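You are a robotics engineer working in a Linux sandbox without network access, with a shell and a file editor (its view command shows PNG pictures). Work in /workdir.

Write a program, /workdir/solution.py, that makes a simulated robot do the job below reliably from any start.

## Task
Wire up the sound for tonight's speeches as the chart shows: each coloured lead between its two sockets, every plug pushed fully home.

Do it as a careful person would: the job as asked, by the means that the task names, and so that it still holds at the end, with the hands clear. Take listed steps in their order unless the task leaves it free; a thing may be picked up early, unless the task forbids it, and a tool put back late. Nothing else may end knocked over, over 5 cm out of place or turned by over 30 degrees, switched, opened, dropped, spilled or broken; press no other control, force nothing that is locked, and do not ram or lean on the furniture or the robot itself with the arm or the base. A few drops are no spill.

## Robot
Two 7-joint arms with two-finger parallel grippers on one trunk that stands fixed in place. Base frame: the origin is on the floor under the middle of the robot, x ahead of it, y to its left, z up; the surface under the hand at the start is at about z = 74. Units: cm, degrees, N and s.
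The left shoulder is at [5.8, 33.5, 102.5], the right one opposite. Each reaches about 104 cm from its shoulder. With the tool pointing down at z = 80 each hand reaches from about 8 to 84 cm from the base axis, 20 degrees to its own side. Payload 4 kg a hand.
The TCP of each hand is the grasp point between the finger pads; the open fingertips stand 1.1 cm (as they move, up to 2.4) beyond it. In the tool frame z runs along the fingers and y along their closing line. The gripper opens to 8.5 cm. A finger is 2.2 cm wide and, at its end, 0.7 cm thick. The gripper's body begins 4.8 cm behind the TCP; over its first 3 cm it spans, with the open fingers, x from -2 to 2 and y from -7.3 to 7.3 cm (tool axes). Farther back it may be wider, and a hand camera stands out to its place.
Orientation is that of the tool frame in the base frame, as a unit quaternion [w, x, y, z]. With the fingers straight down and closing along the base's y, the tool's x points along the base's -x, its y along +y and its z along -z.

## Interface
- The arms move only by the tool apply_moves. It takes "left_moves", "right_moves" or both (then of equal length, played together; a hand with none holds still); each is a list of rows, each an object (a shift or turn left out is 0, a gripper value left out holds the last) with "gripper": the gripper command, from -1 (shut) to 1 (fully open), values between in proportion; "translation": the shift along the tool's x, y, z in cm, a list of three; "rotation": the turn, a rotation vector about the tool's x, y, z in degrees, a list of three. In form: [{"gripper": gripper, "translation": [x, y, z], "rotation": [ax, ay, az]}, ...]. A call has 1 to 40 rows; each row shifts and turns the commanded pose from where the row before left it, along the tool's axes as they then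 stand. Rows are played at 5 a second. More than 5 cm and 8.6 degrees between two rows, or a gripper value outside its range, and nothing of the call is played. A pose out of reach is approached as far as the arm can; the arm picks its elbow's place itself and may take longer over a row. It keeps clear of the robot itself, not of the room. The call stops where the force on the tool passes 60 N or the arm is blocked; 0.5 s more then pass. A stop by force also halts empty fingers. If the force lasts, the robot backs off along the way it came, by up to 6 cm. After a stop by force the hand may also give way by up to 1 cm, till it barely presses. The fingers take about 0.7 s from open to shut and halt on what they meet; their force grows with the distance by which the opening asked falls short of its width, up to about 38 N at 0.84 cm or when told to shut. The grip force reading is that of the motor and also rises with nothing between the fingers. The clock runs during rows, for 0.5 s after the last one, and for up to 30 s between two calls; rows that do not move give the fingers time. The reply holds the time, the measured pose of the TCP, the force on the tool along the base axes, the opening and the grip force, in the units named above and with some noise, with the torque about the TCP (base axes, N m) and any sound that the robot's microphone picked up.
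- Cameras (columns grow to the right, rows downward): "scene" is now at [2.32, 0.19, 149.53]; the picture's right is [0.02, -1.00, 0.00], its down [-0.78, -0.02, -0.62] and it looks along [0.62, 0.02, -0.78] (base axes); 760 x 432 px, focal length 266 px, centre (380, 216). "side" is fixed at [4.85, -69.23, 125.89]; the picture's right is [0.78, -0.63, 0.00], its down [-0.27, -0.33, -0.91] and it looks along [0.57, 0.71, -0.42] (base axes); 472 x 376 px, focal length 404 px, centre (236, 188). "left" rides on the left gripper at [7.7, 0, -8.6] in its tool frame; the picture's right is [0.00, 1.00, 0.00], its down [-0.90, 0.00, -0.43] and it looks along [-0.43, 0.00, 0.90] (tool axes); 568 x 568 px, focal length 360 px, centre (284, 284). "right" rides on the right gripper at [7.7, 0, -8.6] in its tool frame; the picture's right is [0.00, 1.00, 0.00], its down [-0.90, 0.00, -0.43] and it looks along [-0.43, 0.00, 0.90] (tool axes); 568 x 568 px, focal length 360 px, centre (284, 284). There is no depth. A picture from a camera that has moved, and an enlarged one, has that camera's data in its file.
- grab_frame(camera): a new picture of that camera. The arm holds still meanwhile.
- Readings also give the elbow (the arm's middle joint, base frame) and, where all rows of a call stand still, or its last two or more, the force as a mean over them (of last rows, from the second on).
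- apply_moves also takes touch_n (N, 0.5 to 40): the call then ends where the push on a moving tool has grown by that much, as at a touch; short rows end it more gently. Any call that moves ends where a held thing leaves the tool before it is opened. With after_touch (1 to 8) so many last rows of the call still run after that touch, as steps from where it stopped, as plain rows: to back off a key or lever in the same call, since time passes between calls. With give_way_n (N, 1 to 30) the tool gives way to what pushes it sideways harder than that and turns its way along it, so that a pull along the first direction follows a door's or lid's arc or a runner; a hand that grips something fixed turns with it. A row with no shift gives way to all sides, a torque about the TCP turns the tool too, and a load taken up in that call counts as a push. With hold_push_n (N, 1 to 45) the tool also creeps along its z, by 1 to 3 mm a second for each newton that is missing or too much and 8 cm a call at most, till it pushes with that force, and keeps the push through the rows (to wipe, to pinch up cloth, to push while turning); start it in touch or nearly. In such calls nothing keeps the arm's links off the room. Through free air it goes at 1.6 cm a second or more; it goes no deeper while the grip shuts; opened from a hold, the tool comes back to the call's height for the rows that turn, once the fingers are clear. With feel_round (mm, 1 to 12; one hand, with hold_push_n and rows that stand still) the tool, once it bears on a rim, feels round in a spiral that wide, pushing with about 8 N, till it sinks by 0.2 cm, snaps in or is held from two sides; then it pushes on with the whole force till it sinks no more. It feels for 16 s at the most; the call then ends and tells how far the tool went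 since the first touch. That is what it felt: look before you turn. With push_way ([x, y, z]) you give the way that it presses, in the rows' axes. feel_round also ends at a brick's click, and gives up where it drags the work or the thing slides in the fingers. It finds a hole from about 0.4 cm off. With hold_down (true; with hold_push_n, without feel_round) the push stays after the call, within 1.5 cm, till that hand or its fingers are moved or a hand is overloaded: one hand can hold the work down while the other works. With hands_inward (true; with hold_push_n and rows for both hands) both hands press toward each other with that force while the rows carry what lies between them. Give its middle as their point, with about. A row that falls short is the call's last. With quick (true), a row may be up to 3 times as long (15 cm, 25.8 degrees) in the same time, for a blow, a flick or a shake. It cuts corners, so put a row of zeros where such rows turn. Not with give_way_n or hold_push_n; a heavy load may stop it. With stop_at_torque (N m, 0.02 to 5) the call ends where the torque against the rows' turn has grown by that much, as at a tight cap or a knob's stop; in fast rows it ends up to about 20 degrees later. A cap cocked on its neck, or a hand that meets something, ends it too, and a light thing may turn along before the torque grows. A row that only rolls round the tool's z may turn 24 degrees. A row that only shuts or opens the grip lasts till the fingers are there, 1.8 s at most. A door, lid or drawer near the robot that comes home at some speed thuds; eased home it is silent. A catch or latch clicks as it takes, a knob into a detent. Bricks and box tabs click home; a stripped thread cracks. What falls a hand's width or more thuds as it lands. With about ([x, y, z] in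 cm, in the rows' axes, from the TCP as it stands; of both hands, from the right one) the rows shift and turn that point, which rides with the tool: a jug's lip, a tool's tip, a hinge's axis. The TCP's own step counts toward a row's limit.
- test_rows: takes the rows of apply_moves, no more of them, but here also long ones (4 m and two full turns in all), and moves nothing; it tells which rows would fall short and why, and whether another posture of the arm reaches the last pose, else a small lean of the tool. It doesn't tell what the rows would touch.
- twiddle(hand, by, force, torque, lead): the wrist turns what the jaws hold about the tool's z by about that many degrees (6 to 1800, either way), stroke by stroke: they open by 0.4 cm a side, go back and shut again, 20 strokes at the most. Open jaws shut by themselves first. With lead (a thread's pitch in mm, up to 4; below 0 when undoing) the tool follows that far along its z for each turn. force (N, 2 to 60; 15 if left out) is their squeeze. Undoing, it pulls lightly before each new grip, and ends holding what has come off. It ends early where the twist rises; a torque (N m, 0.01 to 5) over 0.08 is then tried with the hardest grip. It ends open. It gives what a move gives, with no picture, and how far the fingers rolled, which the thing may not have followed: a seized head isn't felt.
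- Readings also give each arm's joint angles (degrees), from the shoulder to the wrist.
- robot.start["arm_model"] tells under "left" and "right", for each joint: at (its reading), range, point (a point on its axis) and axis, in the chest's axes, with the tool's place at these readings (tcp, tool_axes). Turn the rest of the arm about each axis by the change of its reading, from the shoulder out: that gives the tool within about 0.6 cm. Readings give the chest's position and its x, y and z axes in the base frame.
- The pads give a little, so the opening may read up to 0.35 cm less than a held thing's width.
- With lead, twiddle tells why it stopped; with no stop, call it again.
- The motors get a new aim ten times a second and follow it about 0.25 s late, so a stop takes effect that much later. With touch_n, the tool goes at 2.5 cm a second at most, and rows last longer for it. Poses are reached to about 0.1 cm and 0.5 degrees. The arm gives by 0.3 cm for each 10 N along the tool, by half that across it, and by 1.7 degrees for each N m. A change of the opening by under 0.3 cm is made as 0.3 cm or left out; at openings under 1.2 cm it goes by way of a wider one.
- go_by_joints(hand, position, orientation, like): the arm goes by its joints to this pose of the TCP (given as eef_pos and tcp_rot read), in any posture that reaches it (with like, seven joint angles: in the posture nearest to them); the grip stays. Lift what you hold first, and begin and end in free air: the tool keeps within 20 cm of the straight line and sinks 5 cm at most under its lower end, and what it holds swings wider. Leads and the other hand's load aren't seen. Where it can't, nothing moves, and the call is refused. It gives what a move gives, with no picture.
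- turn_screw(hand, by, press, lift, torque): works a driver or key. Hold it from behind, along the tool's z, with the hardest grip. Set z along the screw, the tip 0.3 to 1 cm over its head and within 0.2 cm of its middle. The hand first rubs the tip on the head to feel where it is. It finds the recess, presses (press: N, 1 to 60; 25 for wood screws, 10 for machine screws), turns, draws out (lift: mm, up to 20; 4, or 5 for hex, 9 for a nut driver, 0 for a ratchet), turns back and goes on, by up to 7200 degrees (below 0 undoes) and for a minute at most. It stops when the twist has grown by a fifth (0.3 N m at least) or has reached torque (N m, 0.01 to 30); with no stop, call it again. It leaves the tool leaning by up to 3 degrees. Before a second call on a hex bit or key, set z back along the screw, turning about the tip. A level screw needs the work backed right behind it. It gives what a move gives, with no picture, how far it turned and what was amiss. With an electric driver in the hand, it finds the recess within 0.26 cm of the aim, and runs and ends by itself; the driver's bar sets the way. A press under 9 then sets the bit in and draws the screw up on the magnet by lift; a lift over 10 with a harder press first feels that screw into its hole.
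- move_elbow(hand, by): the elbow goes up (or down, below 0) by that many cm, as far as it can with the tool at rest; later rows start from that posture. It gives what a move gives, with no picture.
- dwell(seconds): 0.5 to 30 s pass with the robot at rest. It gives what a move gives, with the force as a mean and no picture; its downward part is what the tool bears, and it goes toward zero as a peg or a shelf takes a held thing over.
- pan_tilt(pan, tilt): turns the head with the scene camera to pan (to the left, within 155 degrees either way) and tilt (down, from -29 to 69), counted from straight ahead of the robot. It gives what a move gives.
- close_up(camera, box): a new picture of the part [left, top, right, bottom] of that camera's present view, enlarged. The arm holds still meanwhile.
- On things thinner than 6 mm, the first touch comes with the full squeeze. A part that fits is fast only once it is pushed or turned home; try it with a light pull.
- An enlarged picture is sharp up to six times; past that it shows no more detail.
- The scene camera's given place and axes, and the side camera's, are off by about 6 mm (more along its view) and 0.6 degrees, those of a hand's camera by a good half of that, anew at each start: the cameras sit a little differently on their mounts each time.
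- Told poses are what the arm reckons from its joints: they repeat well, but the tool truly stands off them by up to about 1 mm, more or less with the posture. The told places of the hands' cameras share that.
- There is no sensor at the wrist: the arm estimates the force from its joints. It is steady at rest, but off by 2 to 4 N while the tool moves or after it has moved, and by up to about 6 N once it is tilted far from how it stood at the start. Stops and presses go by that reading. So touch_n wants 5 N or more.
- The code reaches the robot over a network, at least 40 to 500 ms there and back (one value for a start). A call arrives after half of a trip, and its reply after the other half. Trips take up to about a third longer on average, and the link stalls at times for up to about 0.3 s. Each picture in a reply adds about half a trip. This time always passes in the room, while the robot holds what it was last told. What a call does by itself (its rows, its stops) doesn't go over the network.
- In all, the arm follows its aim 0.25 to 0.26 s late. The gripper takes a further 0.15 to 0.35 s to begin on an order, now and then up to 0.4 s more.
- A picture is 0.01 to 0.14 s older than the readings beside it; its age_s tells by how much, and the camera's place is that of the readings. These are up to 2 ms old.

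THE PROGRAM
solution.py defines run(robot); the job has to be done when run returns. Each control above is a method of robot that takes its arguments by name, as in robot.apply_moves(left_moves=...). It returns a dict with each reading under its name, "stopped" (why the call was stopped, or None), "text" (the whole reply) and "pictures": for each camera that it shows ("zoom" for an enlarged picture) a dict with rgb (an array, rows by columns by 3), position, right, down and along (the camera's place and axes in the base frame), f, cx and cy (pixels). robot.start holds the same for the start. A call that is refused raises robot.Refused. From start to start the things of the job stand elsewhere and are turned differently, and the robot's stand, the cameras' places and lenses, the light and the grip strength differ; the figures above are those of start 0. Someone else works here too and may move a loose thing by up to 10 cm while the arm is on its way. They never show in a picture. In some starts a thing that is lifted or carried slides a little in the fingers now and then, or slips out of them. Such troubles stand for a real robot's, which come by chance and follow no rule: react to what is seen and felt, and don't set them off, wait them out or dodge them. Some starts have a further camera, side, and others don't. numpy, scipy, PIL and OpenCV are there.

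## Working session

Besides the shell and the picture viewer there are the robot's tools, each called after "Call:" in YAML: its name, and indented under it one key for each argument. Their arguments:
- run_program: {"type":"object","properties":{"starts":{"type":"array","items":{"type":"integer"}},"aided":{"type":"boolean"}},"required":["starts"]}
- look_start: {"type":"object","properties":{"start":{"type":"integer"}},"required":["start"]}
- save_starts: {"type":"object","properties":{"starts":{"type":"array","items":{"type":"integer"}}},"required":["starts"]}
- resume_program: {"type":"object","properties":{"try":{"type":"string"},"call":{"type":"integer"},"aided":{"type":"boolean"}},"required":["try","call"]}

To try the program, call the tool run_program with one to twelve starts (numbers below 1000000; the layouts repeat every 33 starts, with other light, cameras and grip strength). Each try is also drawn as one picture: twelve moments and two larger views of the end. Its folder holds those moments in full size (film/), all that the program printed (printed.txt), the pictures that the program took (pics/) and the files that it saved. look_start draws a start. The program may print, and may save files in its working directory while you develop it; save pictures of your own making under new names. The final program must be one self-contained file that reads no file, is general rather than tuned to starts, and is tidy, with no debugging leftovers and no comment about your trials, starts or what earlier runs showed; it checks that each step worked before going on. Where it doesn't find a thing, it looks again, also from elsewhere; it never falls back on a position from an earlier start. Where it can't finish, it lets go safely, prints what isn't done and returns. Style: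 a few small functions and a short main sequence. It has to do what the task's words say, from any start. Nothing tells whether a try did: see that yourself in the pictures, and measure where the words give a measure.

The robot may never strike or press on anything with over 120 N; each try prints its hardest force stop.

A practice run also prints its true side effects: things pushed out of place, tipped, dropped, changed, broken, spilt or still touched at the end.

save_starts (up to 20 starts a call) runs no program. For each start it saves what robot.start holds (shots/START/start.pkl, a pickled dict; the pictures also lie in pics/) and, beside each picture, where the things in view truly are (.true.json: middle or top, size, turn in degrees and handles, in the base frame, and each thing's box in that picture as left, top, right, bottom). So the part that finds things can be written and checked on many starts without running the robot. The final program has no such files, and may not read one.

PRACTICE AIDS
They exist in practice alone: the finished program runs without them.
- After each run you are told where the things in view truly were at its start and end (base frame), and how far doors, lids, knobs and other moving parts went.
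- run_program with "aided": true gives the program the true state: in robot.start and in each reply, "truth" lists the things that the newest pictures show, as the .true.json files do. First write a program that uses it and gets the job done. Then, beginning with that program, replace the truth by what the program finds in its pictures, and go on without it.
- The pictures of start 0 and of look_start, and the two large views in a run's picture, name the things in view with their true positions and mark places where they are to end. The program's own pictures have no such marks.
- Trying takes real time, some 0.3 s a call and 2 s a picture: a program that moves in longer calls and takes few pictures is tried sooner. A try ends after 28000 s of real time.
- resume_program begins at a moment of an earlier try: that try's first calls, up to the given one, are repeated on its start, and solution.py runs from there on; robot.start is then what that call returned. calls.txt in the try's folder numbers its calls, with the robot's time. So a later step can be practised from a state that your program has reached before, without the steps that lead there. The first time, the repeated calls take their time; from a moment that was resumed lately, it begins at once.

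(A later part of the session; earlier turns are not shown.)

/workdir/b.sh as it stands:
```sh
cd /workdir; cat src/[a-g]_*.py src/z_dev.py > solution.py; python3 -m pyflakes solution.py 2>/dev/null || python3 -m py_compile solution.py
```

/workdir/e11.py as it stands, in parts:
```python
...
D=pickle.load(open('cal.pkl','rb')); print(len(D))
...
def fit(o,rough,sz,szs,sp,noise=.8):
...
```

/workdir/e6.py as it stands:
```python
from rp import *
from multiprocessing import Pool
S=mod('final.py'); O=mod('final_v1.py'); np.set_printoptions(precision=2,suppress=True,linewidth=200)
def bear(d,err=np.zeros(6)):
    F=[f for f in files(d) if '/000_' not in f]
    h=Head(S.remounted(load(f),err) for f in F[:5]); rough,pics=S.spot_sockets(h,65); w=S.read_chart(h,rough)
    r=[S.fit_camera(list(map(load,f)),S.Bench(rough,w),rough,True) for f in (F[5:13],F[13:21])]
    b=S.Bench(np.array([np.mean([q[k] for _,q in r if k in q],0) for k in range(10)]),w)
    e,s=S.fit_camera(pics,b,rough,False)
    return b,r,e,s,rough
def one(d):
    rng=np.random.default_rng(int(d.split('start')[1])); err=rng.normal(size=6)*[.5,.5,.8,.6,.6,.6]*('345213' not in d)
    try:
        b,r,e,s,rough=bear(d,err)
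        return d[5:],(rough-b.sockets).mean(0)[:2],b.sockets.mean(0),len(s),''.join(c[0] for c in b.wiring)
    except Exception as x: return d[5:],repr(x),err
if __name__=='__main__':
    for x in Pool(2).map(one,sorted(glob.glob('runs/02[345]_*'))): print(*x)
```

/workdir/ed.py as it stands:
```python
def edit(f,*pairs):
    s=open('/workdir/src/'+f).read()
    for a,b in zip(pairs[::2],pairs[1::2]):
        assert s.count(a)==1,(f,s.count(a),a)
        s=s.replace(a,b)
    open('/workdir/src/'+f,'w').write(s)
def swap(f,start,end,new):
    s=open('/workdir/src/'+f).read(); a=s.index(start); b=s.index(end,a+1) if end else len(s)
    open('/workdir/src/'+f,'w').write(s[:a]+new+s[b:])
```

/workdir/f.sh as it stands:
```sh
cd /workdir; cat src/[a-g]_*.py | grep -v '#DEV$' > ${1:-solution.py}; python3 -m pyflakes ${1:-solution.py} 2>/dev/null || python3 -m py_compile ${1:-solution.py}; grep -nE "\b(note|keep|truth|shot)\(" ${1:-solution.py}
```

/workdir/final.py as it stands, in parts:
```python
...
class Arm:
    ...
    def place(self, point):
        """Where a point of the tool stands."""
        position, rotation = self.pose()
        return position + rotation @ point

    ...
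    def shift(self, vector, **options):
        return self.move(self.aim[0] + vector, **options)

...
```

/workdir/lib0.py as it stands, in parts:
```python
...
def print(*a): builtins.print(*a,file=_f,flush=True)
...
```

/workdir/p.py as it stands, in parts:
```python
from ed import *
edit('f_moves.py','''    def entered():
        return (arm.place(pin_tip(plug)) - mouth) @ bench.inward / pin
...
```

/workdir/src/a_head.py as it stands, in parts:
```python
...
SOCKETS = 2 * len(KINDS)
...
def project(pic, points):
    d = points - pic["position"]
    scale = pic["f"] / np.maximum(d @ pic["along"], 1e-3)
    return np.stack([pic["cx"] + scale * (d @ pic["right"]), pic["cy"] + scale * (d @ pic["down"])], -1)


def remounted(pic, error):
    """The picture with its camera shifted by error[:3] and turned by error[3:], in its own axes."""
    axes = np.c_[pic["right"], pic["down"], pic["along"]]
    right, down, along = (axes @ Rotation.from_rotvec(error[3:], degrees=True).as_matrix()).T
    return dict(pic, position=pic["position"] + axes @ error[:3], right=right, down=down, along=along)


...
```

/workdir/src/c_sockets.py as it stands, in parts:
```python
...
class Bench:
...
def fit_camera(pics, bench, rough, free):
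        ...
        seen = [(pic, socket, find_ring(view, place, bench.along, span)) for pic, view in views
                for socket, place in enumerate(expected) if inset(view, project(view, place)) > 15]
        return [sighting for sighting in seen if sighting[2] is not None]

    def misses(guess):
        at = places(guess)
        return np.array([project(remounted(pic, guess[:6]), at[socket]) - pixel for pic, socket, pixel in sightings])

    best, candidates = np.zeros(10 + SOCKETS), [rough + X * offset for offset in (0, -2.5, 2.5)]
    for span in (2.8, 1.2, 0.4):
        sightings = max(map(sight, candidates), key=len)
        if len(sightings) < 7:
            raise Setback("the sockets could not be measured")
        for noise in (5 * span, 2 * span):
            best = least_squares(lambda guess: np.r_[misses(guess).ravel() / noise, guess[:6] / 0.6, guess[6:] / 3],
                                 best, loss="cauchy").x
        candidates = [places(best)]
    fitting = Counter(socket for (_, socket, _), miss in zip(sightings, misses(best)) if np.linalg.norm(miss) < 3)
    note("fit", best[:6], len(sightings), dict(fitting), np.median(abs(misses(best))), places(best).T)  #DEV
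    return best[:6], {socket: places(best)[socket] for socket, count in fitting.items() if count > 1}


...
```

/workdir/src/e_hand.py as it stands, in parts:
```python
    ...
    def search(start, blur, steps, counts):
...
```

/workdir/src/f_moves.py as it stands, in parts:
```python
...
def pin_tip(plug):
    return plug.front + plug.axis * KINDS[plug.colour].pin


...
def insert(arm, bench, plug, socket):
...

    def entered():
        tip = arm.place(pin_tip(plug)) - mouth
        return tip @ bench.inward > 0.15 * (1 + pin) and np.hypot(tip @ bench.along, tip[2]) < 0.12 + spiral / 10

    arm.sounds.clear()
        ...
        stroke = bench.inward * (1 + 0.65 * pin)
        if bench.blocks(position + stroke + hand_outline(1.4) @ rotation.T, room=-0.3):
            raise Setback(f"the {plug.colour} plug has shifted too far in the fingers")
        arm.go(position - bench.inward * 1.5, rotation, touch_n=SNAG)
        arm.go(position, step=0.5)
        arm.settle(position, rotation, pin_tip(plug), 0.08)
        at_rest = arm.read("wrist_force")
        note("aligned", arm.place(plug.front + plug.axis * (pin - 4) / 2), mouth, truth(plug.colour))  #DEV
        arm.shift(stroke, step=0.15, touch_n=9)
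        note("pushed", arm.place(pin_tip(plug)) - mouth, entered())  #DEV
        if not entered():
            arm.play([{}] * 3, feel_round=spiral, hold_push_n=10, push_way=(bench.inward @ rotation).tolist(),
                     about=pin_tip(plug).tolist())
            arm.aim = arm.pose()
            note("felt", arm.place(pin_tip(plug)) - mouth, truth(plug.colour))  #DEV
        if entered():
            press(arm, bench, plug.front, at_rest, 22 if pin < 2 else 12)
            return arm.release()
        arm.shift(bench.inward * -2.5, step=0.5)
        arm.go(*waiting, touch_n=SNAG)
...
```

```bash
cd /workdir; python3 - <<'E'
from e11 import *
d,rough,out=[x for x in D if '699194' in x[0]][0]; print(out[1]['e'],out[1]['s'])
print([p['f'] for p in out[0]['pics'][:1]],[x[2][0]['pics'][0]['f'] for x in D[:12]])
o=out[0]
def places(g):
    x,z=g[6:10].reshape(2,2)@[np.ones(10),rough[:,1]/100]
    return np.c_[x+rough[:,0].mean(),g[10:20]+rough[:,1],z+77.2]
p,g,r=fit(o,rough,3,3,.6)
for i in range(8): print(i,*[S.project(S.remounted(o['pics'][i],g[:6]),p[k])-px for j,k,px in o['sg'] if j==i])
E
sh b.sh
```

```text
82
[ 0.11 -0.2   0.53  0.19 -0.11  0.39] {7: array([ 59.52, -17.98,  77.15]), 8: array([ 59.52, -29.77,  77.15]), 9: array([ 59.53, -36.18,  77.15]), 6: array([59.51, -5.47, 77.15]), 3: array([59.5 , 12.52, 77.16]), 4: array([59.51,  6.53, 77.16]), 5: array([59.51,  0.53, 77.15])}
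[360.4] [360.4, 360.4, 360.4, 360.4, 360.4, 360.4, 360.4, 360.4, 360.4, 360.4, 360.4, 360.4]
0 [ 0.16 -0.97] [ 0.08 -0.48] [ 0.09 -0.1 ]
1 [0.01 0.52] [0.28 1.07]
2 [ 0.13 -1.46] [ 0.17 -0.63]
3 [-1.12  0.38] [-0.61  0.25] [-0.36  0.23] [-0.01  0.15]
4 [-0.46  0.22] [0.5 0.6] [2.51 1.94]
5 [ 0.28 -0.92] [ 0.44 -0.57] [ 0.28 -0.17] [0.47 0.16]
6 [ 0.19 -0.38] [-0.19 -0.11] [-0.24  0.11]
7 [0.19 1.8 ] [-0.3   0.59] [-0.57 -0.12] [-0.34 -0.41] [-0.07 -0.5 ]
```

Call:
run_program:
  starts: [699194]
  aided: true

```text
start 699194: the program ran to its end; ended at 1482 s after 838 calls; force stops 0; side effects: none; picture: runs/031_start699194/film.png
truly, at the start (base frame, cm): white lead middle [51.3, 21.8, 74.3]; white plug middle [50.3, 41.1, 74.6], turned -178.0 degrees; white plug middle [52.1, 2.6, 74.6], turned 3.0 degrees; yellow lead middle [50.3, -5.3, 74.3]; yellow plug middle [50.9, 15.0, 74.7], turned 179.0 degrees; yellow plug middle [50.0, -25.6, 74.7], turned 1.0 degrees; red lead middle [46.3, 8.3, 74.4]; red plug middle [45.4, 31.1, 74.7], turned 170.0 degrees; red plug middle [53.3, -13.8, 74.7], turned 21.0 degrees; green lead middle [46.4, -6.5, 74.3]; green plug middle [50.1, 23.5, 74.6], turned -7.0 degrees; green plug middle [45.5, -36.8, 74.6], turned 174.0 degrees; blue lead middle [43.1, 13.9, 74.3]; blue plug middle [42.8, 41.4, 74.6], turned 180.0 degrees; blue plug middle [43.1, -13.6, 74.6], turned 1.0 degrees
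truly, at the end (base frame, cm): white lead middle [47.9, 36.2, 75.5]; white plug middle [58.0, 40.5, 77.2], turned -87.0 degrees; white plug middle [58.0, 30.0, 77.2], turned -95.0 degrees; yellow lead middle [49.1, 14.6, 75.9]; yellow plug middle [59.0, 23.0, 77.2], turned 89.0 degrees; yellow plug middle [59.0, 12.5, 77.2], turned -90.0 degrees; red lead middle [47.2, -10.4, 75.6]; red plug middle [59.0, 0.5, 77.2], turned -90.0 degrees; red plug middle [59.0, -18.0, 77.2], turned -90.0 degrees; green lead middle [44.9, -12.8, 75.1]; green plug middle [58.2, 6.5, 77.2], turned 68.0 degrees; green plug middle [58.2, -29.8, 77.2], turned -142.0 degrees; blue lead middle [45.7, -20.3, 75.7]; blue plug middle [58.2, -5.5, 77.2], turned 94.0 degrees; blue plug middle [58.2, -36.2, 77.2], turned -84.0 degrees
Setback: the white pin did not find its socket.
Setback: the white pin did not find its socket.
Setback: the white pin did not find its socket.
Setback: the white pin did not find its socket.
All five leads are wired as the chart shows, every plug fully home.
```

```bash
cd /workdir; O=runs/031_start699194/out.txt; head -16 $O | cut -c1-175; grep -E "\] (aligned|pushed|felt|ring)|TASK|heard|SETB" $O | sed -E 's/.*heard/heard/; s/^\[[0-9]+\] //; s/(TASK [0-9] [a-z]+).*/\1/; s/(\.[0-9]{2})[0-9]+/\1/g; s/, -?[0-9.]+, -?[0-9.]+\)/)/g' | head -48 | cut -c1-130
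```

```text
   1 t1.3 l 1r touch_n=8 [46.58, 27.95, 106.14] y-0.1 t-0.3 F [0.1, 0.0, 0.0] g 8.51 J -26 20 -47 86 14 81 159 
   2 t3.5 l 8r [38.0, 55.09, 94.01] y-0.1 t0.0 F [1.4, -0.6, 0.7] g 8.51 J -81 38 -73 105 39 68 176 
[2] posture [-81.4  37.5 -73.3 104.6  38.7  68.3 175.7]
   4 t17.3 r 1r touch_n=8 [44.0, -13.35, 105.72] y-0.0 t-0.0 F [1.7, -0.5, 0.0] g 8.51 J 2 20 -37 84 12 80 141 
   5 t20.3 r 11r [37.97, -55.08, 93.9] y-0.0 t0.1 F [-0.2, 0.4, 0.5] g 8.51 J -82 38 -74 105 39 68 175 
[5] posture [-81.6  37.8 -73.5 104.9  39.   68.1 175.4]
   13 t37.1 l 5r [47.78, 39.76, 90.26] y0.1 t20.0 F [0.1, 2.0, -1.0] g 8.51 J -52 24 -51 122 -142 -26 -26 
   16 t40.0 l 3r [51.77, 36.31, 84.3] y20.0 t18.1 F [0.8, 1.7, -1.1] g 8.51 J -15 29 -20 118 -135 -23 -61 
   19 t43.3 l 7r [51.83, 43.42, 84.33] y-35.3 t18.3 F [1.5, 0.9, 0.2] g 8.51 J -60 47 -60 110 -134 -37 15 
   22 t46.4 l 5r [51.77, 30.37, 90.3] y-65.0 t0.0 F [0.7, 0.6, -0.2] g 8.51 J -34 45 -64 96 -137 -67 24 
   25 t50.6 l 9r [52.75, 20.98, 82.28] y-0.1 t28.2 F [0.3, 1.9, -1.0] g 8.51 J 38 33 24 126 -135 5 -66 
   28 t54.6 l 6r [47.77, 2.26, 90.33] y-10.0 t20.3 F [1.3, 0.4, -0.9] g 8.51 J 34 27 -12 104 -150 -35 -56 
   31 t57.5 l 4r [51.81, -0.19, 84.42] y14.9 t20.3 F [0.4, 1.3, -0.7] g 8.51 J 45 40 0 92 -153 -40 -80 
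   34 t60.9 l 7r [51.71, 16.33, 90.38] y65.0 t-0.3 F [0.2, 0.3, -0.5] g 8.51 J 2 35 -28 90 -162 -59 -100 
   37 t64.4 l 1r touch_n=8 [51.64, 16.28, 92.18] y65.0 t-0.2 F [0.8, -0.1, 0.0] g 8.51 J 2 34 -28 89 -163 -62 -99 
   38 t67.2 l 11r [37.91, 55.05, 94.0] y0.1 t-0.0 F [1.6, -0.1, -0.8] g 8.51 J -68 24 -45 105 -161 -59 15 
TASK 2 yellow
aligned [55.65 22.74 76.97] [59.8  22.68 76.99] [([55.7, 23.0, 77.0]), ([50.0, -10.4, 74.7])]
pushed [-0.11  0.07  0.02] False
felt [1.73 0.04 0.06] [([58.0, 23.0, 77.2]), ([50.0, -10.3, 74.7])]
heard: snap
ring [ 0.    0.01 -0.01] 0.99
TASK 3 yellow
aligned [55.5  12.23 77.05] [59.7  12.17 76.99] [([59.0, 23.0, 77.2]), ([55.5, 12.5, 77.1])]
pushed [1.61 0.06 0.03] True
ring [ 0.    0.   -0.02] 0.99
heard: snap
ring [-0.   -0.01  0.01] 0.99
TASK 0 white
aligned [56.83 40.3  76.99] [59.97 40.29 76.99] [([56.7, 40.5, 76.9]), ([48.5, 26.1, 74.6])]
pushed [-0.32  0.02 -0.01] False
felt [ 0.11  0.04 -0.12] [([57.4, 40.6, 76.9]), ([48.5, 26.1, 74.6])]
aligned [56.92 40.36 77.01] [59.97 40.29 76.99] [([56.7, 40.5, 77.0]), ([48.6, 25.9, 74.6])]
pushed [-0.1   0.05  0.04] False
felt [0.14 0.01 0.13] [([57.4, 40.5, 77.1]), ([48.6, 25.9, 74.6])]
aligned [56.72 40.32 76.96] [59.97 40.29 76.99] [([56.5, 40.5, 77.0]), ([48.8, 25.8, 74.6])]
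pushed [-0.13  0.06 -0.03] False
felt [ 0.27  0.07 -0.04] [([57.5, 40.6, 77.1]), ([48.8, 25.8, 74.6])]
SETBACK the white pin did not find its socket
TASK 0 white
aligned [56.81 40.29 76.96] [59.97 40.29 76.99] [([56.6, 40.5, 77.0]), ([49.0, 25.8, 74.6])]
pushed [-0.18  0.   -0.05] False
felt [ 0.22  0.05 -0.01] [([57.5, 40.5, 77.1]), ([49.0, 25.7, 74.6])]
aligned [56.71 40.39 77.04] [59.97 40.29 76.99] [([56.5, 40.5, 77.1]), ([49.2, 25.7, 74.6])]
pushed [-0.2   0.02 -0.07] False
felt [ 0.19  0.09 -0.08] [([57.5, 40.5, 77.0]), ([49.2, 25.7, 74.6])]
aligned [56.82 40.28 76.95] [59.97 40.29 76.99] [([56.7, 40.4, 76.9]), ([49.3, 25.6, 74.6])]
pushed [-0.25  0.02 -0.03] False
felt [ 0.18  0.08 -0.22] [([57.4, 40.5, 76.9]), ([49.3, 25.6, 74.6])]
SETBACK the white pin did not find its socket
TASK 0 white
aligned [56.75 40.39 76.96] [59.97 40.29 76.99] [([56.6, 40.5, 77.0]), ([49.5, 25.5, 74.6])]
pushed [-0.18  0.03 -0.02] False
felt [ 0.24  0.06 -0.18] [([57.5, 40.5, 77.0]), ([49.5, 25.5, 74.6])]
aligned [56.8  40.27 77.01] [59.97 40.29 76.99] [([56.6, 40.4, 77.1]), ([49.6, 25.5, 74.6])]
pushed [-0.08  0.04 -0.08] False
felt [ 0.16  0.07 -0.15] [([57.4, 40.5, 76.9]), ([49.6, 25.4, 74.6])]
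aligned [56.76 40.35 77.03] [59.97 40.29 76.99] [([56.6, 40.5, 77.1]), ([49.7, 25.4, 74.6])]
pushed [ 0.07  0.05 -0.16] False
felt [ 0.22  0.06 -0.13] [([57.5, 40.5, 77.0]), ([49.7, 25.4, 74.6])]
SETBACK the white pin did not find its socket
TASK 0 white
aligned [56.74 40.34 76.96] [59.97 40.29 76.99] [([56.6, 40.5, 77.0]), ([49.9, 25.3, 74.6])]
pushed [-0.24  0.02 -0.01] False
```

```bash
cd /workdir; python3 - <<'E'
import glob,re,numpy as np
rows=[];n=0
for f in glob.glob('runs/02[0-8]_*/out.txt'):
    for l in open(f):
        if 'TASK' in l: c=l.split()[3]
        m=re.search(r'\] (pushed|felt) \[([^\]]*)\]',l)
        if m:
            v=np.array(m[2].split(),float)
            if m[1]=='pushed': p=v; n+=1
            else: rows.append((p[0],v[0],np.hypot(*v[1:]).round(2),c[0]))
print(n,len(rows)); print(' | '.join('%.2f %.2f %.2f %s'%r for r in sorted(rows)[:45]))
E
```

```text
564 110
-0.15 0.44 0.15 w | -0.10 0.81 0.14 b | -0.06 0.72 0.09 g | -0.03 0.78 0.06 b | -0.01 0.81 0.09 g | 0.04 0.42 0.04 w | 0.05 0.42 0.08 w | 0.05 0.44 0.50 w | 0.06 1.73 0.10 r | 0.08 0.48 0.08 w | 0.09 0.41 0.05 w | 0.09 0.88 0.05 g | 0.10 0.52 0.09 w | 0.10 0.95 0.05 b | 0.11 0.50 0.08 w | 0.11 0.80 0.09 w | 0.12 0.44 0.09 w | 0.12 0.46 0.05 w | 0.12 0.61 0.10 w | 0.12 0.78 0.06 w | 0.13 0.43 0.04 w | 0.13 0.51 0.04 w | 0.14 0.57 0.09 w | 0.16 0.41 0.08 w | 0.16 1.38 0.04 g | 0.17 0.40 0.03 w | 0.17 0.56 0.08 w | 0.17 0.99 0.02 g | 0.18 0.49 0.02 w | 0.18 0.64 0.00 w | 0.18 0.89 0.05 w | 0.19 0.58 0.06 w | 0.19 0.75 0.07 w | 0.20 0.45 0.09 w | 0.20 0.52 0.02 w | 0.20 0.52 0.02 w | 0.20 0.85 0.05 w | 0.21 0.41 0.09 w | 0.21 0.48 0.07 w | 0.21 0.74 0.04 w | 0.22 0.54 0.03 w | 0.23 0.52 0.09 w | 0.23 0.60 0.04 w | 0.24 0.56 0.02 w | 0.24 0.57 0.03 w
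```

```bash
cd /workdir; cat > x.py <<'E'
from ed import *
edit('c_sockets.py','''            best = least_squares(lambda guess: np.r_[misses(guess).ravel() / noise, guess[:6] / 0.6, guess[6:] / 3],
                                 best, loss="cauchy").x
''','''            best = least_squares(lambda guess: np.r_[misses(guess).ravel() / noise, guess / spread],
                                 best, loss="cauchy").x
''','''    best, candidates = np.zeros(10 + SOCKETS),''','''    spread = np.r_[[0.6] * 6, 3, 3, 0.08, 0.25, [3] * SOCKETS]  # mount; the row's x and z with slopes; each y
    best, candidates = np.zeros_like(spread),''')
edit('f_moves.py','''    def entered():
        tip = arm.place(pin_tip(plug)) - mouth
        return tip @ bench.inward > 0.15 * (1 + pin) and np.hypot(tip @ bench.along, tip[2]) < 0.12 + spiral / 10
''','''    def entered():
        tip = arm.place(pin_tip(plug)) - face
        return tip @ bench.inward > 0.15 * (1 + pin) and np.hypot(tip @ bench.along, tip[2]) < 0.12 + spiral / 10
''','''        arm.shift(stroke, step=0.15, touch_n=9)
''','''        arm.shift(stroke, step=0.15, touch_n=9)
        touch = (arm.place(pin_tip(plug)) - mouth) @ bench.inward
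        face = mouth + bench.inward * np.clip(touch, -0.25, 0)  # an early touch shows that the unit stands nearer
''')
E
python3 x.py; sh b.sh
```

```text
(no output)
```

Call:
run_program:
  starts: [699194]
  aided: false

```text
start 699194: the program ran to its end; ended at 911 s after 595 calls; force stops 0; side effects: none; picture: runs/032_start699194/film.png
truly, at the start (base frame, cm): white lead middle [51.3, 21.8, 74.3]; white plug middle [50.3, 41.1, 74.6], turned -178.0 degrees; white plug middle [52.1, 2.6, 74.6], turned 3.0 degrees; yellow lead middle [50.3, -5.3, 74.3]; yellow plug middle [50.9, 15.0, 74.7], turned 179.0 degrees; yellow plug middle [50.0, -25.6, 74.7], turned 1.0 degrees; red lead middle [46.3, 8.3, 74.4]; red plug middle [45.4, 31.1, 74.7], turned 170.0 degrees; red plug middle [53.3, -13.8, 74.7], turned 21.0 degrees; green lead middle [46.4, -6.5, 74.3]; green plug middle [50.1, 23.5, 74.6], turned -7.0 degrees; green plug middle [45.5, -36.8, 74.6], turned 174.0 degrees; blue lead middle [43.1, 13.9, 74.3]; blue plug middle [42.8, 41.4, 74.6], turned 180.0 degrees; blue plug middle [43.1, -13.6, 74.6], turned 1.0 degrees
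truly, at the end (base frame, cm): white lead middle [47.8, 34.9, 75.6]; white plug middle [58.0, 40.5, 77.2], turned 83.0 degrees; white plug middle [58.0, 30.0, 77.2], turned 85.0 degrees; yellow lead middle [49.2, 14.6, 75.9]; yellow plug middle [59.0, 23.0, 77.2], turned 88.0 degrees; yellow plug middle [59.0, 12.5, 77.2], turned -91.0 degrees; red lead middle [47.2, -10.4, 75.6]; red plug middle [59.0, 0.5, 77.2], turned -90.0 degrees; red plug middle [59.0, -18.0, 77.2], turned -90.0 degrees; green lead middle [45.0, -12.8, 75.1]; green plug middle [58.2, 6.5, 77.2], turned -91.0 degrees; green plug middle [58.2, -29.8, 77.2], turned 101.0 degrees; blue lead middle [45.6, -20.4, 75.4]; blue plug middle [58.2, -5.5, 77.2], turned -90.0 degrees; blue plug middle [58.2, -36.2, 77.2], turned -91.0 degrees
All five leads are wired as the chart shows, every plug fully home.
```

```bash
cd /workdir; O=$(ls -d runs/*_start699194 | tail -1)/out.txt; echo $O; grep -E "\] (pushed|felt|gap)|TASK|heard|SETB" $O | sed -E 's/.*heard/heard/; s/^\[[0-9]+\] //; s/(TASK [0-9] [a-z]+).*/\n\1/; s/ \[\]//' | tr '\n' '|' | sed 's/||/\n/g' | cut -c1-330
```

```text
runs/032_start699194/out.txt
|TASK 2 yellow|pushed [1.79 0.02 0.02] True|heard: snap|gap -0.0 0.98
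TASK 3 yellow|pushed [1.89 0.04 0.01] True|heard: snap|gap 0.01 0.98
TASK 0 white|pushed [-0.09  0.02 -0.02] False|felt [ 0.25  0.05 -0.02]|heard: snap|gap 0.0 0.98
TASK 1 white|pushed [ 0.21  0.06 -0.03] False|felt [0.59 0.06 0.07]|heard: snap|gap -0.03 0.98
TASK 7 red|pushed [ 1.86 -0.01 -0.05] True|gap 0.39 0.98|heard: snap|gap -0.01 0.98
TASK 5 red|pushed [1.9  0.09 0.05] True|gap 1.04 0.95|heard: snap|gap 0.01 0.98
TASK 9 blue|pushed [ 0.88  0.02 -0.  ] True|heard: snap|gap -0.03 0.96
TASK 6 blue|pushed [ 0.55  0.   -0.09] True|gap 0.39 0.98|heard: snap|gap -0.01 0.97
TASK 8 green
TASK 8 green|pushed [ 0.91  0.02 -0.02] True|heard: snap|gap -0.01 0.96
TASK 4 green
TASK 4 green|pushed [0.1  0.03 0.08] False|felt [0.76 0.05 0.08]|heard: snap|gap -0.01 0.96|gap 0.01 0.98|gap -0.02 0.98|gap 0.01 0.98|gap -0.0 0.98|gap -0.02 0.96|gap -0.0 0.98|gap -0.01 0.97|gap 0.0 0.98|gap -0.01 0.96|gap 0.0 0.96|
```

```bash
cd /workdir; sh f.sh; awk 'length>120' solution.py | wc -l; grep -nE "_bright|_Proxy|DEV|open\(|pickle|imwrite|truth" solution.py; cp solution.py final_v3.py; diff final_v2.py final_v3.py | grep -c '^[<>]'; python3 -c "
import random
random.seed(7741)
print([random.randrange(3000,30000)*33+k for k in (0,1,3,7,9,15,19,21,23,25,29,32)])"
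```

```text
0
9
[734877, 534535, 636573, 536224, 320538, 246294, 572668, 451956, 492284, 954583, 934655, 815198]
```

Call:
run_program:
  starts: [734877,534535,636573,536224,320538,246294,572668,451956,492284,954583,934655,815198]
  aided: false

```text
start 734877: the program ran to its end; ended at 1263 s after 674 calls; force stops 0; side effects: none; picture: runs/033_start734877/film.png
truly, at the start (base frame, cm): white lead middle [56.3, 14.9, 74.4]; white plug middle [51.0, 33.5, 74.6], turned -161.0 degrees; white plug middle [61.4, -3.6, 74.6], turned 16.0 degrees; yellow lead middle [56.3, -8.4, 74.5]; yellow plug middle [60.9, 11.2, 74.7], turned 166.0 degrees; yellow plug middle [57.4, -28.1, 74.7], turned 15.0 degrees; red lead middle [50.5, 2.2, 74.3]; red plug middle [50.7, 25.5, 74.7], turned 5.0 degrees; red plug middle [48.6, -21.0, 74.7], turned 176.0 degrees; green lead middle [54.2, 12.5, 74.2]; green plug middle [50.9, 42.5, 74.6], turned 12.0 degrees; green plug middle [61.8, -16.4, 74.6], turned -160.0 degrees; blue lead middle [45.7, -7.1, 74.3]; blue plug middle [46.4, 20.4, 74.6], turned 178.0 degrees; blue plug middle [44.8, -34.5, 74.6], turned -1.0 degrees
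truly, at the end (base frame, cm): white lead middle [55.1, 37.5, 75.7]; white plug middle [63.0, 40.5, 77.2], turned 89.0 degrees; white plug middle [62.9, 29.9, 77.1], turned 96.0 degrees; yellow lead middle [52.8, 17.3, 75.6]; yellow plug middle [64.0, 23.0, 77.2], turned -89.0 degrees; yellow plug middle [64.0, 12.5, 77.2], turned 91.0 degrees; red lead middle [51.9, -8.3, 75.4]; red plug middle [64.0, 0.5, 77.2], turned -90.0 degrees; red plug middle [64.0, -18.0, 77.2], turned -90.0 degrees; green lead middle [50.3, -13.8, 75.3]; green plug middle [63.2, 6.5, 77.2], turned -90.0 degrees; green plug middle [63.2, -29.8, 77.2], turned -90.0 degrees; blue lead middle [51.0, -19.3, 75.3]; blue plug middle [63.2, -5.5, 77.2], turned -89.0 degrees; blue plug middle [63.2, -36.2, 77.2], turned -152.0 degrees
Setback: something lies under the fingers.
Setback: something lies under the fingers.
Setback: something lies under the fingers.
All five leads are wired as the chart shows, every plug fully home.

start 534535: the program ran to its end; ended at 1031 s after 668 calls; force stops 0; side effects: none; picture: runs/033_start534535/film.png
truly, at the start (base frame, cm): white lead middle [60.1, 2.1, 74.3]; white plug middle [56.3, 20.4, 74.6], turned -159.0 degrees; white plug middle [56.9, -16.4, 74.6], turned -18.0 degrees; yellow lead middle [53.0, -23.8, 74.3]; yellow plug middle [53.4, -3.5, 74.7], turned 179.0 degrees; yellow plug middle [53.2, -44.1, 74.7], turned 0.0 degrees; red lead middle [61.5, -15.3, 74.4]; red plug middle [53.4, 5.2, 74.7], turned 38.0 degrees; red plug middle [59.1, -37.7, 74.7], turned 166.0 degrees; green lead middle [49.9, -1.6, 74.2]; green plug middle [49.3, 28.9, 74.6], turned 2.0 degrees; green plug middle [50.8, -32.1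, 74.6], turned -179.0 degrees; blue lead middle [39.7, -5.0, 74.3]; blue plug middle [39.1, 22.5, 74.6], turned -180.0 degrees; blue plug middle [40.0, -32.5, 74.6], turned 2.0 degrees
truly, at the end (base frame, cm): white lead middle [53.1, 21.8, 75.6]; white plug middle [63.0, 25.5, 77.2], turned 85.0 degrees; white plug middle [63.0, 15.0, 77.2], turned -90.0 degrees; yellow lead middle [52.9, 2.3, 75.6]; yellow plug middle [64.0, 8.0, 77.2], turned 89.0 degrees; yellow plug middle [64.0, -2.5, 77.2], turned -90.0 degrees; red lead middle [52.0, -23.3, 75.4]; red plug middle [64.0, -14.5, 77.2], turned -89.0 degrees; red plug middle [64.0, -33.0, 77.2], turned 95.0 degrees; green lead middle [50.3, -28.6, 75.1]; green plug middle [63.2, -8.5, 77.2], turned 83.0 degrees; green plug middle [63.2, -44.8, 77.2], turned -93.0 degrees; blue lead middle [51.1, -34.0, 75.3]; blue plug middle [63.2, -20.5, 77.2], turned -89.0 degrees; blue plug middle [63.2, -51.2, 77.2], turned -92.0 degrees
Setback: something lies under the fingers.
Setback: something lies under the fingers.
Setback: something lies under the fingers.
All five leads are wired as the chart shows, every plug fully home.

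start 636573: the program ran to its end; ended at 893 s after 612 calls; force stops 0; side effects: none; picture: runs/033_start636573/film.png
truly, at the start (base frame, cm): white lead middle [61.8, 24.5, 74.3]; white plug middle [58.3, 43.5, 74.6], turned -170.0 degrees; white plug middle [65.1, 5.5, 74.6], turned 11.0 degrees; yellow lead middle [56.9, -7.8, 74.4]; yellow plug middle [50.7, 11.4, 74.7], turned -163.0 degrees; yellow plug middle [58.8, -27.6, 74.7], turned -9.0 degrees; red lead middle [56.3, 8.3, 74.5]; red plug middle [57.9, 30.9, 74.7], turned 11.0 degrees; red plug middle [50.4, -14.1, 74.7], turned 171.0 degrees; green lead middle [56.2, -5.1, 74.2]; green plug middle [54.2, 23.9, 74.6], turned 14.0 degrees; green plug middle [55.7, -33.4, 74.6], turned -153.0 degrees; blue lead middle [45.7, 1.5, 74.3]; blue plug middle [44.8, 29.0, 74.6], turned -179.0 degrees; blue plug middle [46.4, -26.0, 74.6], turned 2.0 degrees
truly, at the end (base frame, cm): white lead middle [57.8, 35.4, 75.6]; white plug middle [68.0, 40.5, 77.2], turned 87.0 degrees; white plug middle [68.0, 30.0, 77.2], turned -90.0 degrees; yellow lead middle [58.2, 16.0, 75.6]; yellow plug middle [69.0, 23.0, 77.2], turned 89.0 degrees; yellow plug middle [69.0, 12.5, 77.2], turned -91.0 degrees; red lead middle [56.8, -8.3, 75.8]; red plug middle [69.0, 0.5, 77.2], turned 90.0 degrees; red plug middle [69.0, -18.0, 77.2], turned 90.0 degrees; green lead middle [54.8, -11.9, 75.4]; green plug middle [68.2, 6.5, 77.2], turned 90.0 degrees; green plug middle [68.2, -29.8, 77.2], turned 90.0 degrees; blue lead middle [55.7, -21.0, 75.3]; blue plug middle [68.2, -5.5, 77.2], turned -90.0 degrees; blue plug middle [68.2, -36.2, 77.2], turned -96.0 degrees
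All five leads are wired as the chart shows, every plug fully home.

start 536224: the program ran to its end; ended at 932 s after 574 calls; force stops 0; side effects: none; picture: runs/033_start536224/film.png
truly, at the start (base frame, cm): white lead middle [52.3, 15.8, 74.3]; white plug middle [49.2, 34.8, 74.6], turned -172.0 degrees; white plug middle [55.2, -3.3, 74.6], turned 10.0 degrees; yellow lead middle [48.8, -6.8, 74.3]; yellow plug middle [47.7, 13.5, 74.7], turned -176.0 degrees; yellow plug middle [50.6, -27.0, 74.7], turned 5.0 degrees; red lead middle [58.9, 7.6, 74.3]; red plug middle [61.1, 30.7, 74.7], turned 174.0 degrees; red plug middle [56.5, -15.6, 74.7], turned -5.0 degrees; green lead middle [43.6, -1.5, 74.2]; green plug middle [44.4, 29.0, 74.6], turned -1.0 degrees; green plug middle [43.1, -32.0, 74.6], turned 178.0 degrees; blue lead middle [40.8, 12.6, 74.3]; blue plug middle [42.8, 40.0, 74.6], turned 175.0 degrees; blue plug middle [38.5, -14.8, 74.6], turned -4.0 degrees
truly, at the end (base frame, cm): white lead middle [52.8, 35.3, 75.6]; white plug middle [63.0, 40.5, 77.2], turned 83.0 degrees; white plug middle [63.0, 30.0, 77.2], turned -91.0 degrees; yellow lead middle [52.8, 17.9, 75.6]; yellow plug middle [64.0, 23.0, 77.2], turned 88.0 degrees; yellow plug middle [64.0, 12.5, 77.2], turned -90.0 degrees; red lead middle [51.9, -9.1, 75.4]; red plug middle [64.0, 0.5, 77.2], turned -87.0 degrees; red plug middle [64.0, -18.0, 77.2], turned 91.0 degrees; green lead middle [49.7, -11.9, 75.3]; green plug middle [63.2, 6.5, 77.2], turned -91.0 degrees; green plug middle [63.2, -29.8, 77.2], turned -93.0 degrees; blue lead middle [50.7, -21.0, 75.3]; blue plug middle [63.2, -5.5, 77.2], turned -75.0 degrees; blue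 plug middle [63.2, -36.2, 77.2], turned 91.0 degrees
All five leads are wired as the chart shows, every plug fully home.

start 320538: the program ran to its end; ended at 1061 s after 716 calls; force stops 0; side effects: none; picture: runs/033_start320538/film.png
truly, at the start (base frame, cm): white lead middle [60.1, 9.2, 74.3]; white plug middle [56.8, 28.2, 74.6], turned -171.0 degrees; white plug middle [63.1, -9.9, 74.6], turned 10.0 degrees; yellow lead middle [60.2, -16.2, 74.3]; yellow plug middle [57.4, 3.9, 74.7], turned -172.0 degrees; yellow plug middle [63.6, -36.2, 74.7], turned 9.0 degrees; red lead middle [63.3, -1.6, 74.3]; red plug middle [61.2, 21.6, 74.7], turned -176.0 degrees; red plug middle [65.1, -24.8, 74.7], turned 5.0 degrees; green lead middle [53.1, 6.2, 74.2]; green plug middle [55.8, 36.5, 74.6], turned -4.0 degrees; green plug middle [50.8, -24.2, 74.6], turned 175.0 degrees; blue lead middle [44.2, 13.4, 74.3]; blue plug middle [42.9, 40.9, 74.6], turned -178.0 degrees; blue plug middle [45.1, -14.1, 74.6], turned 3.0 degrees
truly, at the end (base frame, cm): white lead middle [57.7, 35.3, 75.7]; white plug middle [68.0, 40.5, 77.2], turned -89.0 degrees; white plug middle [67.9, 30.0, 77.3], turned -86.0 degrees; yellow lead middle [57.8, 17.6, 75.6]; yellow plug middle [69.0, 23.0, 77.2], turned -88.0 degrees; yellow plug middle [69.0, 12.5, 77.2], turned -91.0 degrees; red lead middle [57.0, -9.4, 75.4]; red plug middle [69.0, 0.5, 77.2], turned -90.0 degrees; red plug middle [69.0, -18.0, 77.2], turned -90.0 degrees; green lead middle [55.3, -13.8, 75.3]; green plug middle [68.2, 6.5, 77.2], turned -90.0 degrees; green plug middle [68.2, -29.8, 77.2], turned 92.0 degrees; blue lead middle [55.9, -19.2, 75.3]; blue plug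 middle [68.2, -5.5, 77.2], turned -88.0 degrees; blue plug middle [68.2, -36.2, 77.2], turned -92.0 degrees
Setback: something lies under the fingers.
Setback: the red plug does not go fully home.
All five leads are wired as the chart shows, every plug fully home.

start 246294: the program ran to its end; ended at 913 s after 628 calls; force stops 0; side effects: none; picture: runs/033_start246294/film.png
truly, at the start (base frame, cm): white lead middle [53.5, 10.2, 74.3]; white plug middle [51.4, 29.3, 74.6], turned -175.0 degrees; white plug middle [55.5, -9.0, 74.6], turned 7.0 degrees; yellow lead middle [51.3, -17.7, 74.3]; yellow plug middle [48.5, 2.4, 74.7], turned -172.0 degrees; yellow plug middle [54.6, -37.8, 74.7], turned 9.0 degrees; red lead middle [43.4, 4.8, 74.4]; red plug middle [45.7, 28.0, 74.7], turned -6.0 degrees; red plug middle [39.7, -18.1, 74.7], turned 171.0 degrees; green lead middle [46.9, -20.5, 74.2]; green plug middle [41.8, 9.2, 74.6], turned -2.0 degrees; green plug middle [50.2, -50.5, 74.6], turned -173.0 degrees; blue lead middle [46.3, -6.6, 74.3]; blue plug middle [46.6, 20.7, 74.6], turned -180.0 degrees; blue plug middle [43.1, -33.8, 74.6], turned -6.0 degrees
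truly, at the end (base frame, cm): white lead middle [47.9, 24.8, 75.6]; white plug middle [58.0, 30.5, 77.2], turned 87.0 degrees; white plug middle [58.0, 20.0, 77.2], turned 91.0 degrees; yellow lead middle [48.0, 6.8, 75.6]; yellow plug middle [59.0, 13.0, 77.2], turned 88.0 degrees; yellow plug middle [59.0, 2.5, 77.2], turned -90.0 degrees; red lead middle [46.8, -18.7, 75.7]; red plug middle [59.0, -9.5, 77.2], turned -88.0 degrees; red plug middle [59.0, -28.0, 77.2], turned -94.0 degrees; green lead middle [45.7, -19.7, 75.1]; green plug middle [58.2, -3.5, 77.2], turned -107.0 degrees; green plug middle [58.2, -39.8, 77.2], turned -115.0 degrees; blue lead middle [45.7, -30.7, 75.3]; blue plug middle [58.2, -15.5, 77.2], turned 90.0 degrees; blue plug middle [58.2, -46.2, 77.2], turned 93.0 degrees
Setback: something lies under the fingers.
All five leads are wired as the chart shows, every plug fully home.

start 572668: the program ran to its end; ended at 1244 s after 786 calls; force stops 0; side effects: none; picture: runs/033_start572668/film.png
truly, at the start (base frame, cm): white lead middle [63.4, 9.8, 74.3]; white plug middle [64.4, 29.0, 74.6], turned 171.0 degrees; white plug middle [63.9, -9.4, 74.6], turned -2.0 degrees; yellow lead middle [62.4, -7.1, 74.4]; yellow plug middle [67.0, 12.6, 74.7], turned 169.0 degrees; yellow plug middle [58.7, -27.0, 74.7], turned -8.0 degrees; red lead middle [60.7, 6.7, 74.5]; red plug middle [59.3, 29.8, 74.7], turned -177.0 degrees; red plug middle [66.9, -15.2, 74.8], turned 14.0 degrees; green lead middle [48.2, -12.6, 74.2]; green plug middle [47.9, 17.9, 74.6], turned 1.0 degrees; green plug middle [48.8, -43.1, 74.6], turned -180.0 degrees; blue lead middle [55.4, -10.3, 74.3]; blue plug middle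 [58.0, 17.0, 74.6], turned -4.0 degrees; blue plug middle [51.9, -37.6, 74.6], turned 173.0 degrees
truly, at the end (base frame, cm): white lead middle [59.7, 34.4, 77.3]; white plug middle [67.9, 35.6, 77.2], turned -92.0 degrees; white plug middle [68.0, 25.0, 77.2], turned -90.0 degrees; yellow lead middle [60.0, 15.6, 76.3]; yellow plug middle [69.0, 18.0, 77.2], turned 88.0 degrees; yellow plug middle [69.0, 7.5, 77.2], turned 90.0 degrees; red lead middle [57.0, -13.7, 75.6]; red plug middle [69.0, -4.5, 77.2], turned 90.0 degrees; red plug middle [69.0, -23.0, 77.2], turned 90.0 degrees; green lead middle [54.7, -16.9, 75.2]; green plug middle [68.2, 1.5, 77.2], turned -88.0 degrees; green plug middle [68.2, -34.8, 77.2], turned -117.0 degrees; blue lead middle [55.7, -26.1, 75.2]; blue plug middle [68.2, -10.5, 77.2], turned -84.0 degrees; blue plug middle [68.2, -41.2, 77.2], turned 91.0 degrees
Setback: something lies under the fingers.
All five leads are wired as the chart shows, every plug fully home.

start 451956: the program ran to its end; ended at 1016 s after 618 calls; force stops 0; side effects: none; picture: runs/033_start451956/film.png
truly, at the start (base frame, cm): white lead middle [41.4, 15.3, 74.5]; white plug middle [46.7, 32.6, 74.6], turned -4.0 degrees; white plug middle [27.5, 6.9, 73.1], turned 158.0 degrees; yellow lead middle [47.4, -6.3, 74.5]; yellow plug middle [37.5, 9.8, 75.3], turned -61.0 degrees; yellow plug middle [43.2, -23.3, 75.1], turned 74.0 degrees; red lead middle [47.8, 7.2, 74.5]; red plug middle [50.1, 29.8, 74.7], turned -6.0 degrees; red plug middle [36.3, -11.3, 74.7], turned 127.0 degrees; green lead middle [45.3, -8.4, 74.2]; green plug middle [41.7, 21.9, 74.6], turned 7.0 degrees; green plug middle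 [49.1, -38.7, 74.6], turned -174.0 degrees; blue lead middle [39.4, 0.8, 74.3]; blue plug middle [35.9, 28.0, 74.6], turned -173.0 degrees; blue plug middle [42.7, -26.5, 74.6], turned 9.0 degrees
truly, at the end (base frame, cm): white lead middle [47.8, 40.4, 75.7]; white plug middle [58.0, 45.5, 77.2], turned 89.0 degrees; white plug middle [58.0, 35.0, 77.1], turned 92.0 degrees; yellow lead middle [48.4, 20.9, 76.0]; yellow plug middle [59.0, 28.0, 77.2], turned -90.0 degrees; yellow plug middle [59.0, 17.5, 77.2], turned -90.0 degrees; red lead middle [46.9, -2.9, 75.5]; red plug middle [59.0, 5.5, 77.2], turned 90.0 degrees; red plug middle [59.0, -13.0, 77.2], turned 90.0 degrees; green lead middle [44.7, -6.4, 75.1]; green plug middle [58.2, 11.5, 77.2], turned -87.0 degrees; green plug middle [58.2, -24.8, 77.2], turned -90.0 degrees; blue lead middle [45.8, -16.3, 75.3]; blue plug middle [58.2, -0.5, 77.2], turned -88.0 degrees; blue plug middle [58.2, -31.2, 77.2], turned 116.0 degrees
All five leads are wired as the chart shows, every plug fully home.

start 492284: the program ran to its end; ended at 958 s after 628 calls; force stops 0; side effects: none; picture: runs/033_start492284/film.png
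truly, at the start (base frame, cm): white lead middle [51.3, 21.8, 74.3]; white plug middle [50.3, 41.1, 74.6], turned -178.0 degrees; white plug middle [52.1, 2.6, 74.6], turned 3.0 degrees; yellow lead middle [50.3, -5.3, 74.3]; yellow plug middle [50.9, 15.0, 74.7], turned 179.0 degrees; yellow plug middle [50.0, -25.6, 74.7], turned 1.0 degrees; red lead middle [46.3, 8.3, 74.4]; red plug middle [45.4, 31.1, 74.7], turned 170.0 degrees; red plug middle [53.3, -13.8, 74.7], turned 21.0 degrees; green lead middle [46.4, -6.5, 74.3]; green plug middle [50.1, 23.5, 74.6], turned -7.0 degrees; green plug middle [45.5, -36.8, 74.6], turned 174.0 degrees; blue lead middle [43.1, 13.9, 74.3]; blue plug middle [42.8, 41.4, 74.6], turned 180.0 degrees; blue plug middle [43.1, -13.6, 74.6], turned 1.0 degrees
truly, at the end (base frame, cm): white lead middle [47.9, 34.7, 75.6]; white plug middle [58.0, 40.5, 77.2], turned 85.0 degrees; white plug middle [58.0, 30.0, 77.2], turned -92.0 degrees; yellow lead middle [49.3, 14.4, 75.8]; yellow plug middle [59.0, 23.0, 77.2], turned -88.0 degrees; yellow plug middle [59.0, 12.5, 77.2], turned -90.0 degrees; red lead middle [47.3, -10.5, 75.5]; red plug middle [59.0, 0.5, 77.2], turned 90.0 degrees; red plug middle [59.0, -18.0, 77.2], turned 90.0 degrees; green lead middle [44.8, -12.0, 75.2]; green plug middle [58.2, 6.5, 77.2], turned -92.0 degrees; green plug middle [58.2, -29.8, 77.2], turned -93.0 degrees; blue lead middle [46.6, -18.9, 75.3]; blue plug middle [58.2, -5.5, 77.2], turned -72.0 degrees; blue plug middle [58.2, -36.2, 77.2], turned 91.0 degrees
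Setback: the fingers did not close on the blue plug alone.
All five leads are wired as the chart shows, every plug fully home.

start 954583: the program ran to its end; ended at 899 s after 599 calls; force stops 0; side effects: none; picture: runs/033_start954583/film.png
truly, at the start (base frame, cm): white lead middle [60.2, 20.3, 74.3]; white plug middle [58.3, 39.4, 74.6], turned -175.0 degrees; white plug middle [62.0, 1.1, 74.6], turned 6.0 degrees; yellow lead middle [55.8, -9.0, 74.3]; yellow plug middle [56.6, 11.3, 74.7], turned 178.0 degrees; yellow plug middle [55.6, -29.3, 74.7], turned -1.0 degrees; red lead middle [60.7, 6.1, 74.4]; red plug middle [62.6, 29.2, 74.7], turned 173.0 degrees; red plug middle [61.0, -17.2, 74.7], turned 0.0 degrees; green lead middle [47.3, 0.6, 74.2]; green plug middle [50.6, 30.9, 74.6], turned -178.0 degrees; green plug middle [44.2, -29.7, 74.6], turned -5.0 degrees; blue lead middle [49.5, 12.0, 74.3]; blue plug middle [44.2, 38.9, 74.6], turned 9.0 degrees; blue plug middle [53.3, -15.2, 74.6], turned -171.0 degrees
truly, at the end (base frame, cm): white lead middle [57.8, 35.1, 75.6]; white plug middle [68.0, 40.5, 77.2], turned 91.0 degrees; white plug middle [67.9, 29.9, 77.2], turned 106.0 degrees; yellow lead middle [57.9, 17.1, 75.6]; yellow plug middle [69.0, 23.0, 77.2], turned 89.0 degrees; yellow plug middle [69.0, 12.5, 77.2], turned -93.0 degrees; red lead middle [58.0, -9.7, 75.3]; red plug middle [69.0, 0.5, 77.2], turned 89.0 degrees; red plug middle [69.0, -18.0, 77.2], turned 91.0 degrees; green lead middle [54.7, -11.9, 75.3]; green plug middle [68.2, 6.5, 77.2], turned -91.0 degrees; green plug middle [68.2, -29.8, 77.2], turned -103.0 degrees; blue lead middle [56.0, -21.0, 75.2]; blue plug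 middle [68.2, -5.5, 77.2], turned 89.0 degrees; blue plug middle [68.2, -36.2, 77.2], turned 91.0 degrees
Setback: something lies under the fingers.
Setback: something lies under the fingers.
All five leads are wired as the chart shows, every plug fully home.

start 934655: the program ran to its end; ended at 1281 s after 704 calls; force stops 0; side effects: none; picture: runs/033_start934655/film.png
truly, at the start (base frame, cm): white lead middle [58.0, 15.0, 74.5]; white plug middle [53.3, 33.4, 74.6], turned -177.0 degrees; white plug middle [61.1, -3.8, 74.6], turned 0.0 degrees; yellow lead middle [62.7, -8.9, 74.3]; yellow plug middle [65.2, 11.2, 74.7], turned 173.0 degrees; yellow plug middle [60.6, -29.1, 74.7], turned -6.0 degrees; red lead middle [59.0, 12.3, 74.5]; red plug middle [59.0, 35.6, 74.7], turned -175.0 degrees; red plug middle [56.2, -10.8, 74.7], turned -15.0 degrees; green lead middle [55.9, -2.3, 74.3]; green plug middle [67.3, 25.7, 74.6], turned 151.0 degrees; green plug middle [48.6, -31.8, 74.6], turned -13.0 degrees; blue lead middle [58.3, 14.3, 74.3]; blue plug middle [63.5, 40.9, 74.6], turned -11.0 degrees; blue plug middle [45.5, -9.0, 74.6], turned 138.0 degrees
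truly, at the end (base frame, cm): white lead middle [57.8, 34.8, 75.5]; white plug middle [67.9, 40.5, 77.1], turned -75.0 degrees; white plug middle [68.0, 30.0, 77.1], turned -100.0 degrees; yellow lead middle [58.2, 19.2, 75.5]; yellow plug middle [69.0, 23.0, 77.2], turned 90.0 degrees; yellow plug middle [69.0, 12.5, 77.2], turned 90.0 degrees; red lead middle [58.9, -12.7, 75.4]; red plug middle [69.0, 0.5, 77.2], turned 89.0 degrees; red plug middle [69.0, -18.0, 77.2], turned 91.0 degrees; green lead middle [54.9, -11.4, 75.1]; green plug middle [68.2, 6.5, 77.2], turned 90.0 degrees; green plug middle [68.2, -29.8, 77.2], turned 90.0 degrees; blue lead middle [61.2, -23.3, 75.6]; blue plug middle [68.2, -5.5, 77.2], turned 90.0 degrees; blue plug middle [68.2, -36.2, 77.2], turned 90.0 degrees
All five leads are wired as the chart shows, every plug fully home.

start 815198: the program ran to its end; ended at 999 s after 630 calls; force stops 0; side effects: none; picture: runs/033_start815198/film.png
truly, at the start (base frame, cm): white lead middle [60.1, 23.0, 74.3]; white plug middle [61.4, 42.2, 74.6], turned 175.0 degrees; white plug middle [58.5, 3.8, 74.6], turned -4.0 degrees; yellow lead middle [50.1, -5.8, 74.3]; yellow plug middle [52.2, 14.4, 74.7], turned 174.0 degrees; yellow plug middle [48.5, -26.1, 74.7], turned -5.0 degrees; red lead middle [50.2, 18.5, 74.3]; red plug middle [53.0, 41.7, 74.7], turned 172.0 degrees; red plug middle [47.2, -4.6, 74.7], turned -7.0 degrees; green lead middle [53.7, -13.5, 74.2]; green plug middle [55.9, 16.9, 74.6], turned -3.0 degrees; green plug middle [51.7, -43.9, 74.6], turned 176.0 degrees; blue lead middle [44.7, 11.6, 74.3]; blue plug middle [48.9, 38.8, 74.6], turned 170.0 degrees; blue plug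 middle [40.3, -15.5, 74.6], turned -8.0 degrees
truly, at the end (base frame, cm): white lead middle [52.9, 35.1, 75.9]; white plug middle [63.0, 40.5, 77.2], turned 90.0 degrees; white plug middle [63.0, 30.0, 77.2], turned 90.0 degrees; yellow lead middle [52.8, 17.5, 75.6]; yellow plug middle [64.0, 23.0, 77.2], turned -89.0 degrees; yellow plug middle [64.0, 12.5, 77.2], turned -90.0 degrees; red lead middle [52.0, -9.4, 75.5]; red plug middle [64.0, 0.5, 77.2], turned -90.0 degrees; red plug middle [64.0, -18.0, 77.2], turned -92.0 degrees; green lead middle [49.8, -11.0, 75.1]; green plug middle [63.2, 6.5, 77.2], turned 87.0 degrees; green plug middle [63.2, -29.8, 77.2], turned -98.0 degrees; blue lead middle [50.8, -21.4, 75.4]; blue plug middle [63.2, -5.5, 77.2], turned 89.0 degrees; blue plug middle [63.2, -36.2, 77.2], turned 91.0 degrees
All five leads are wired as the chart shows, every plug fully home.
```

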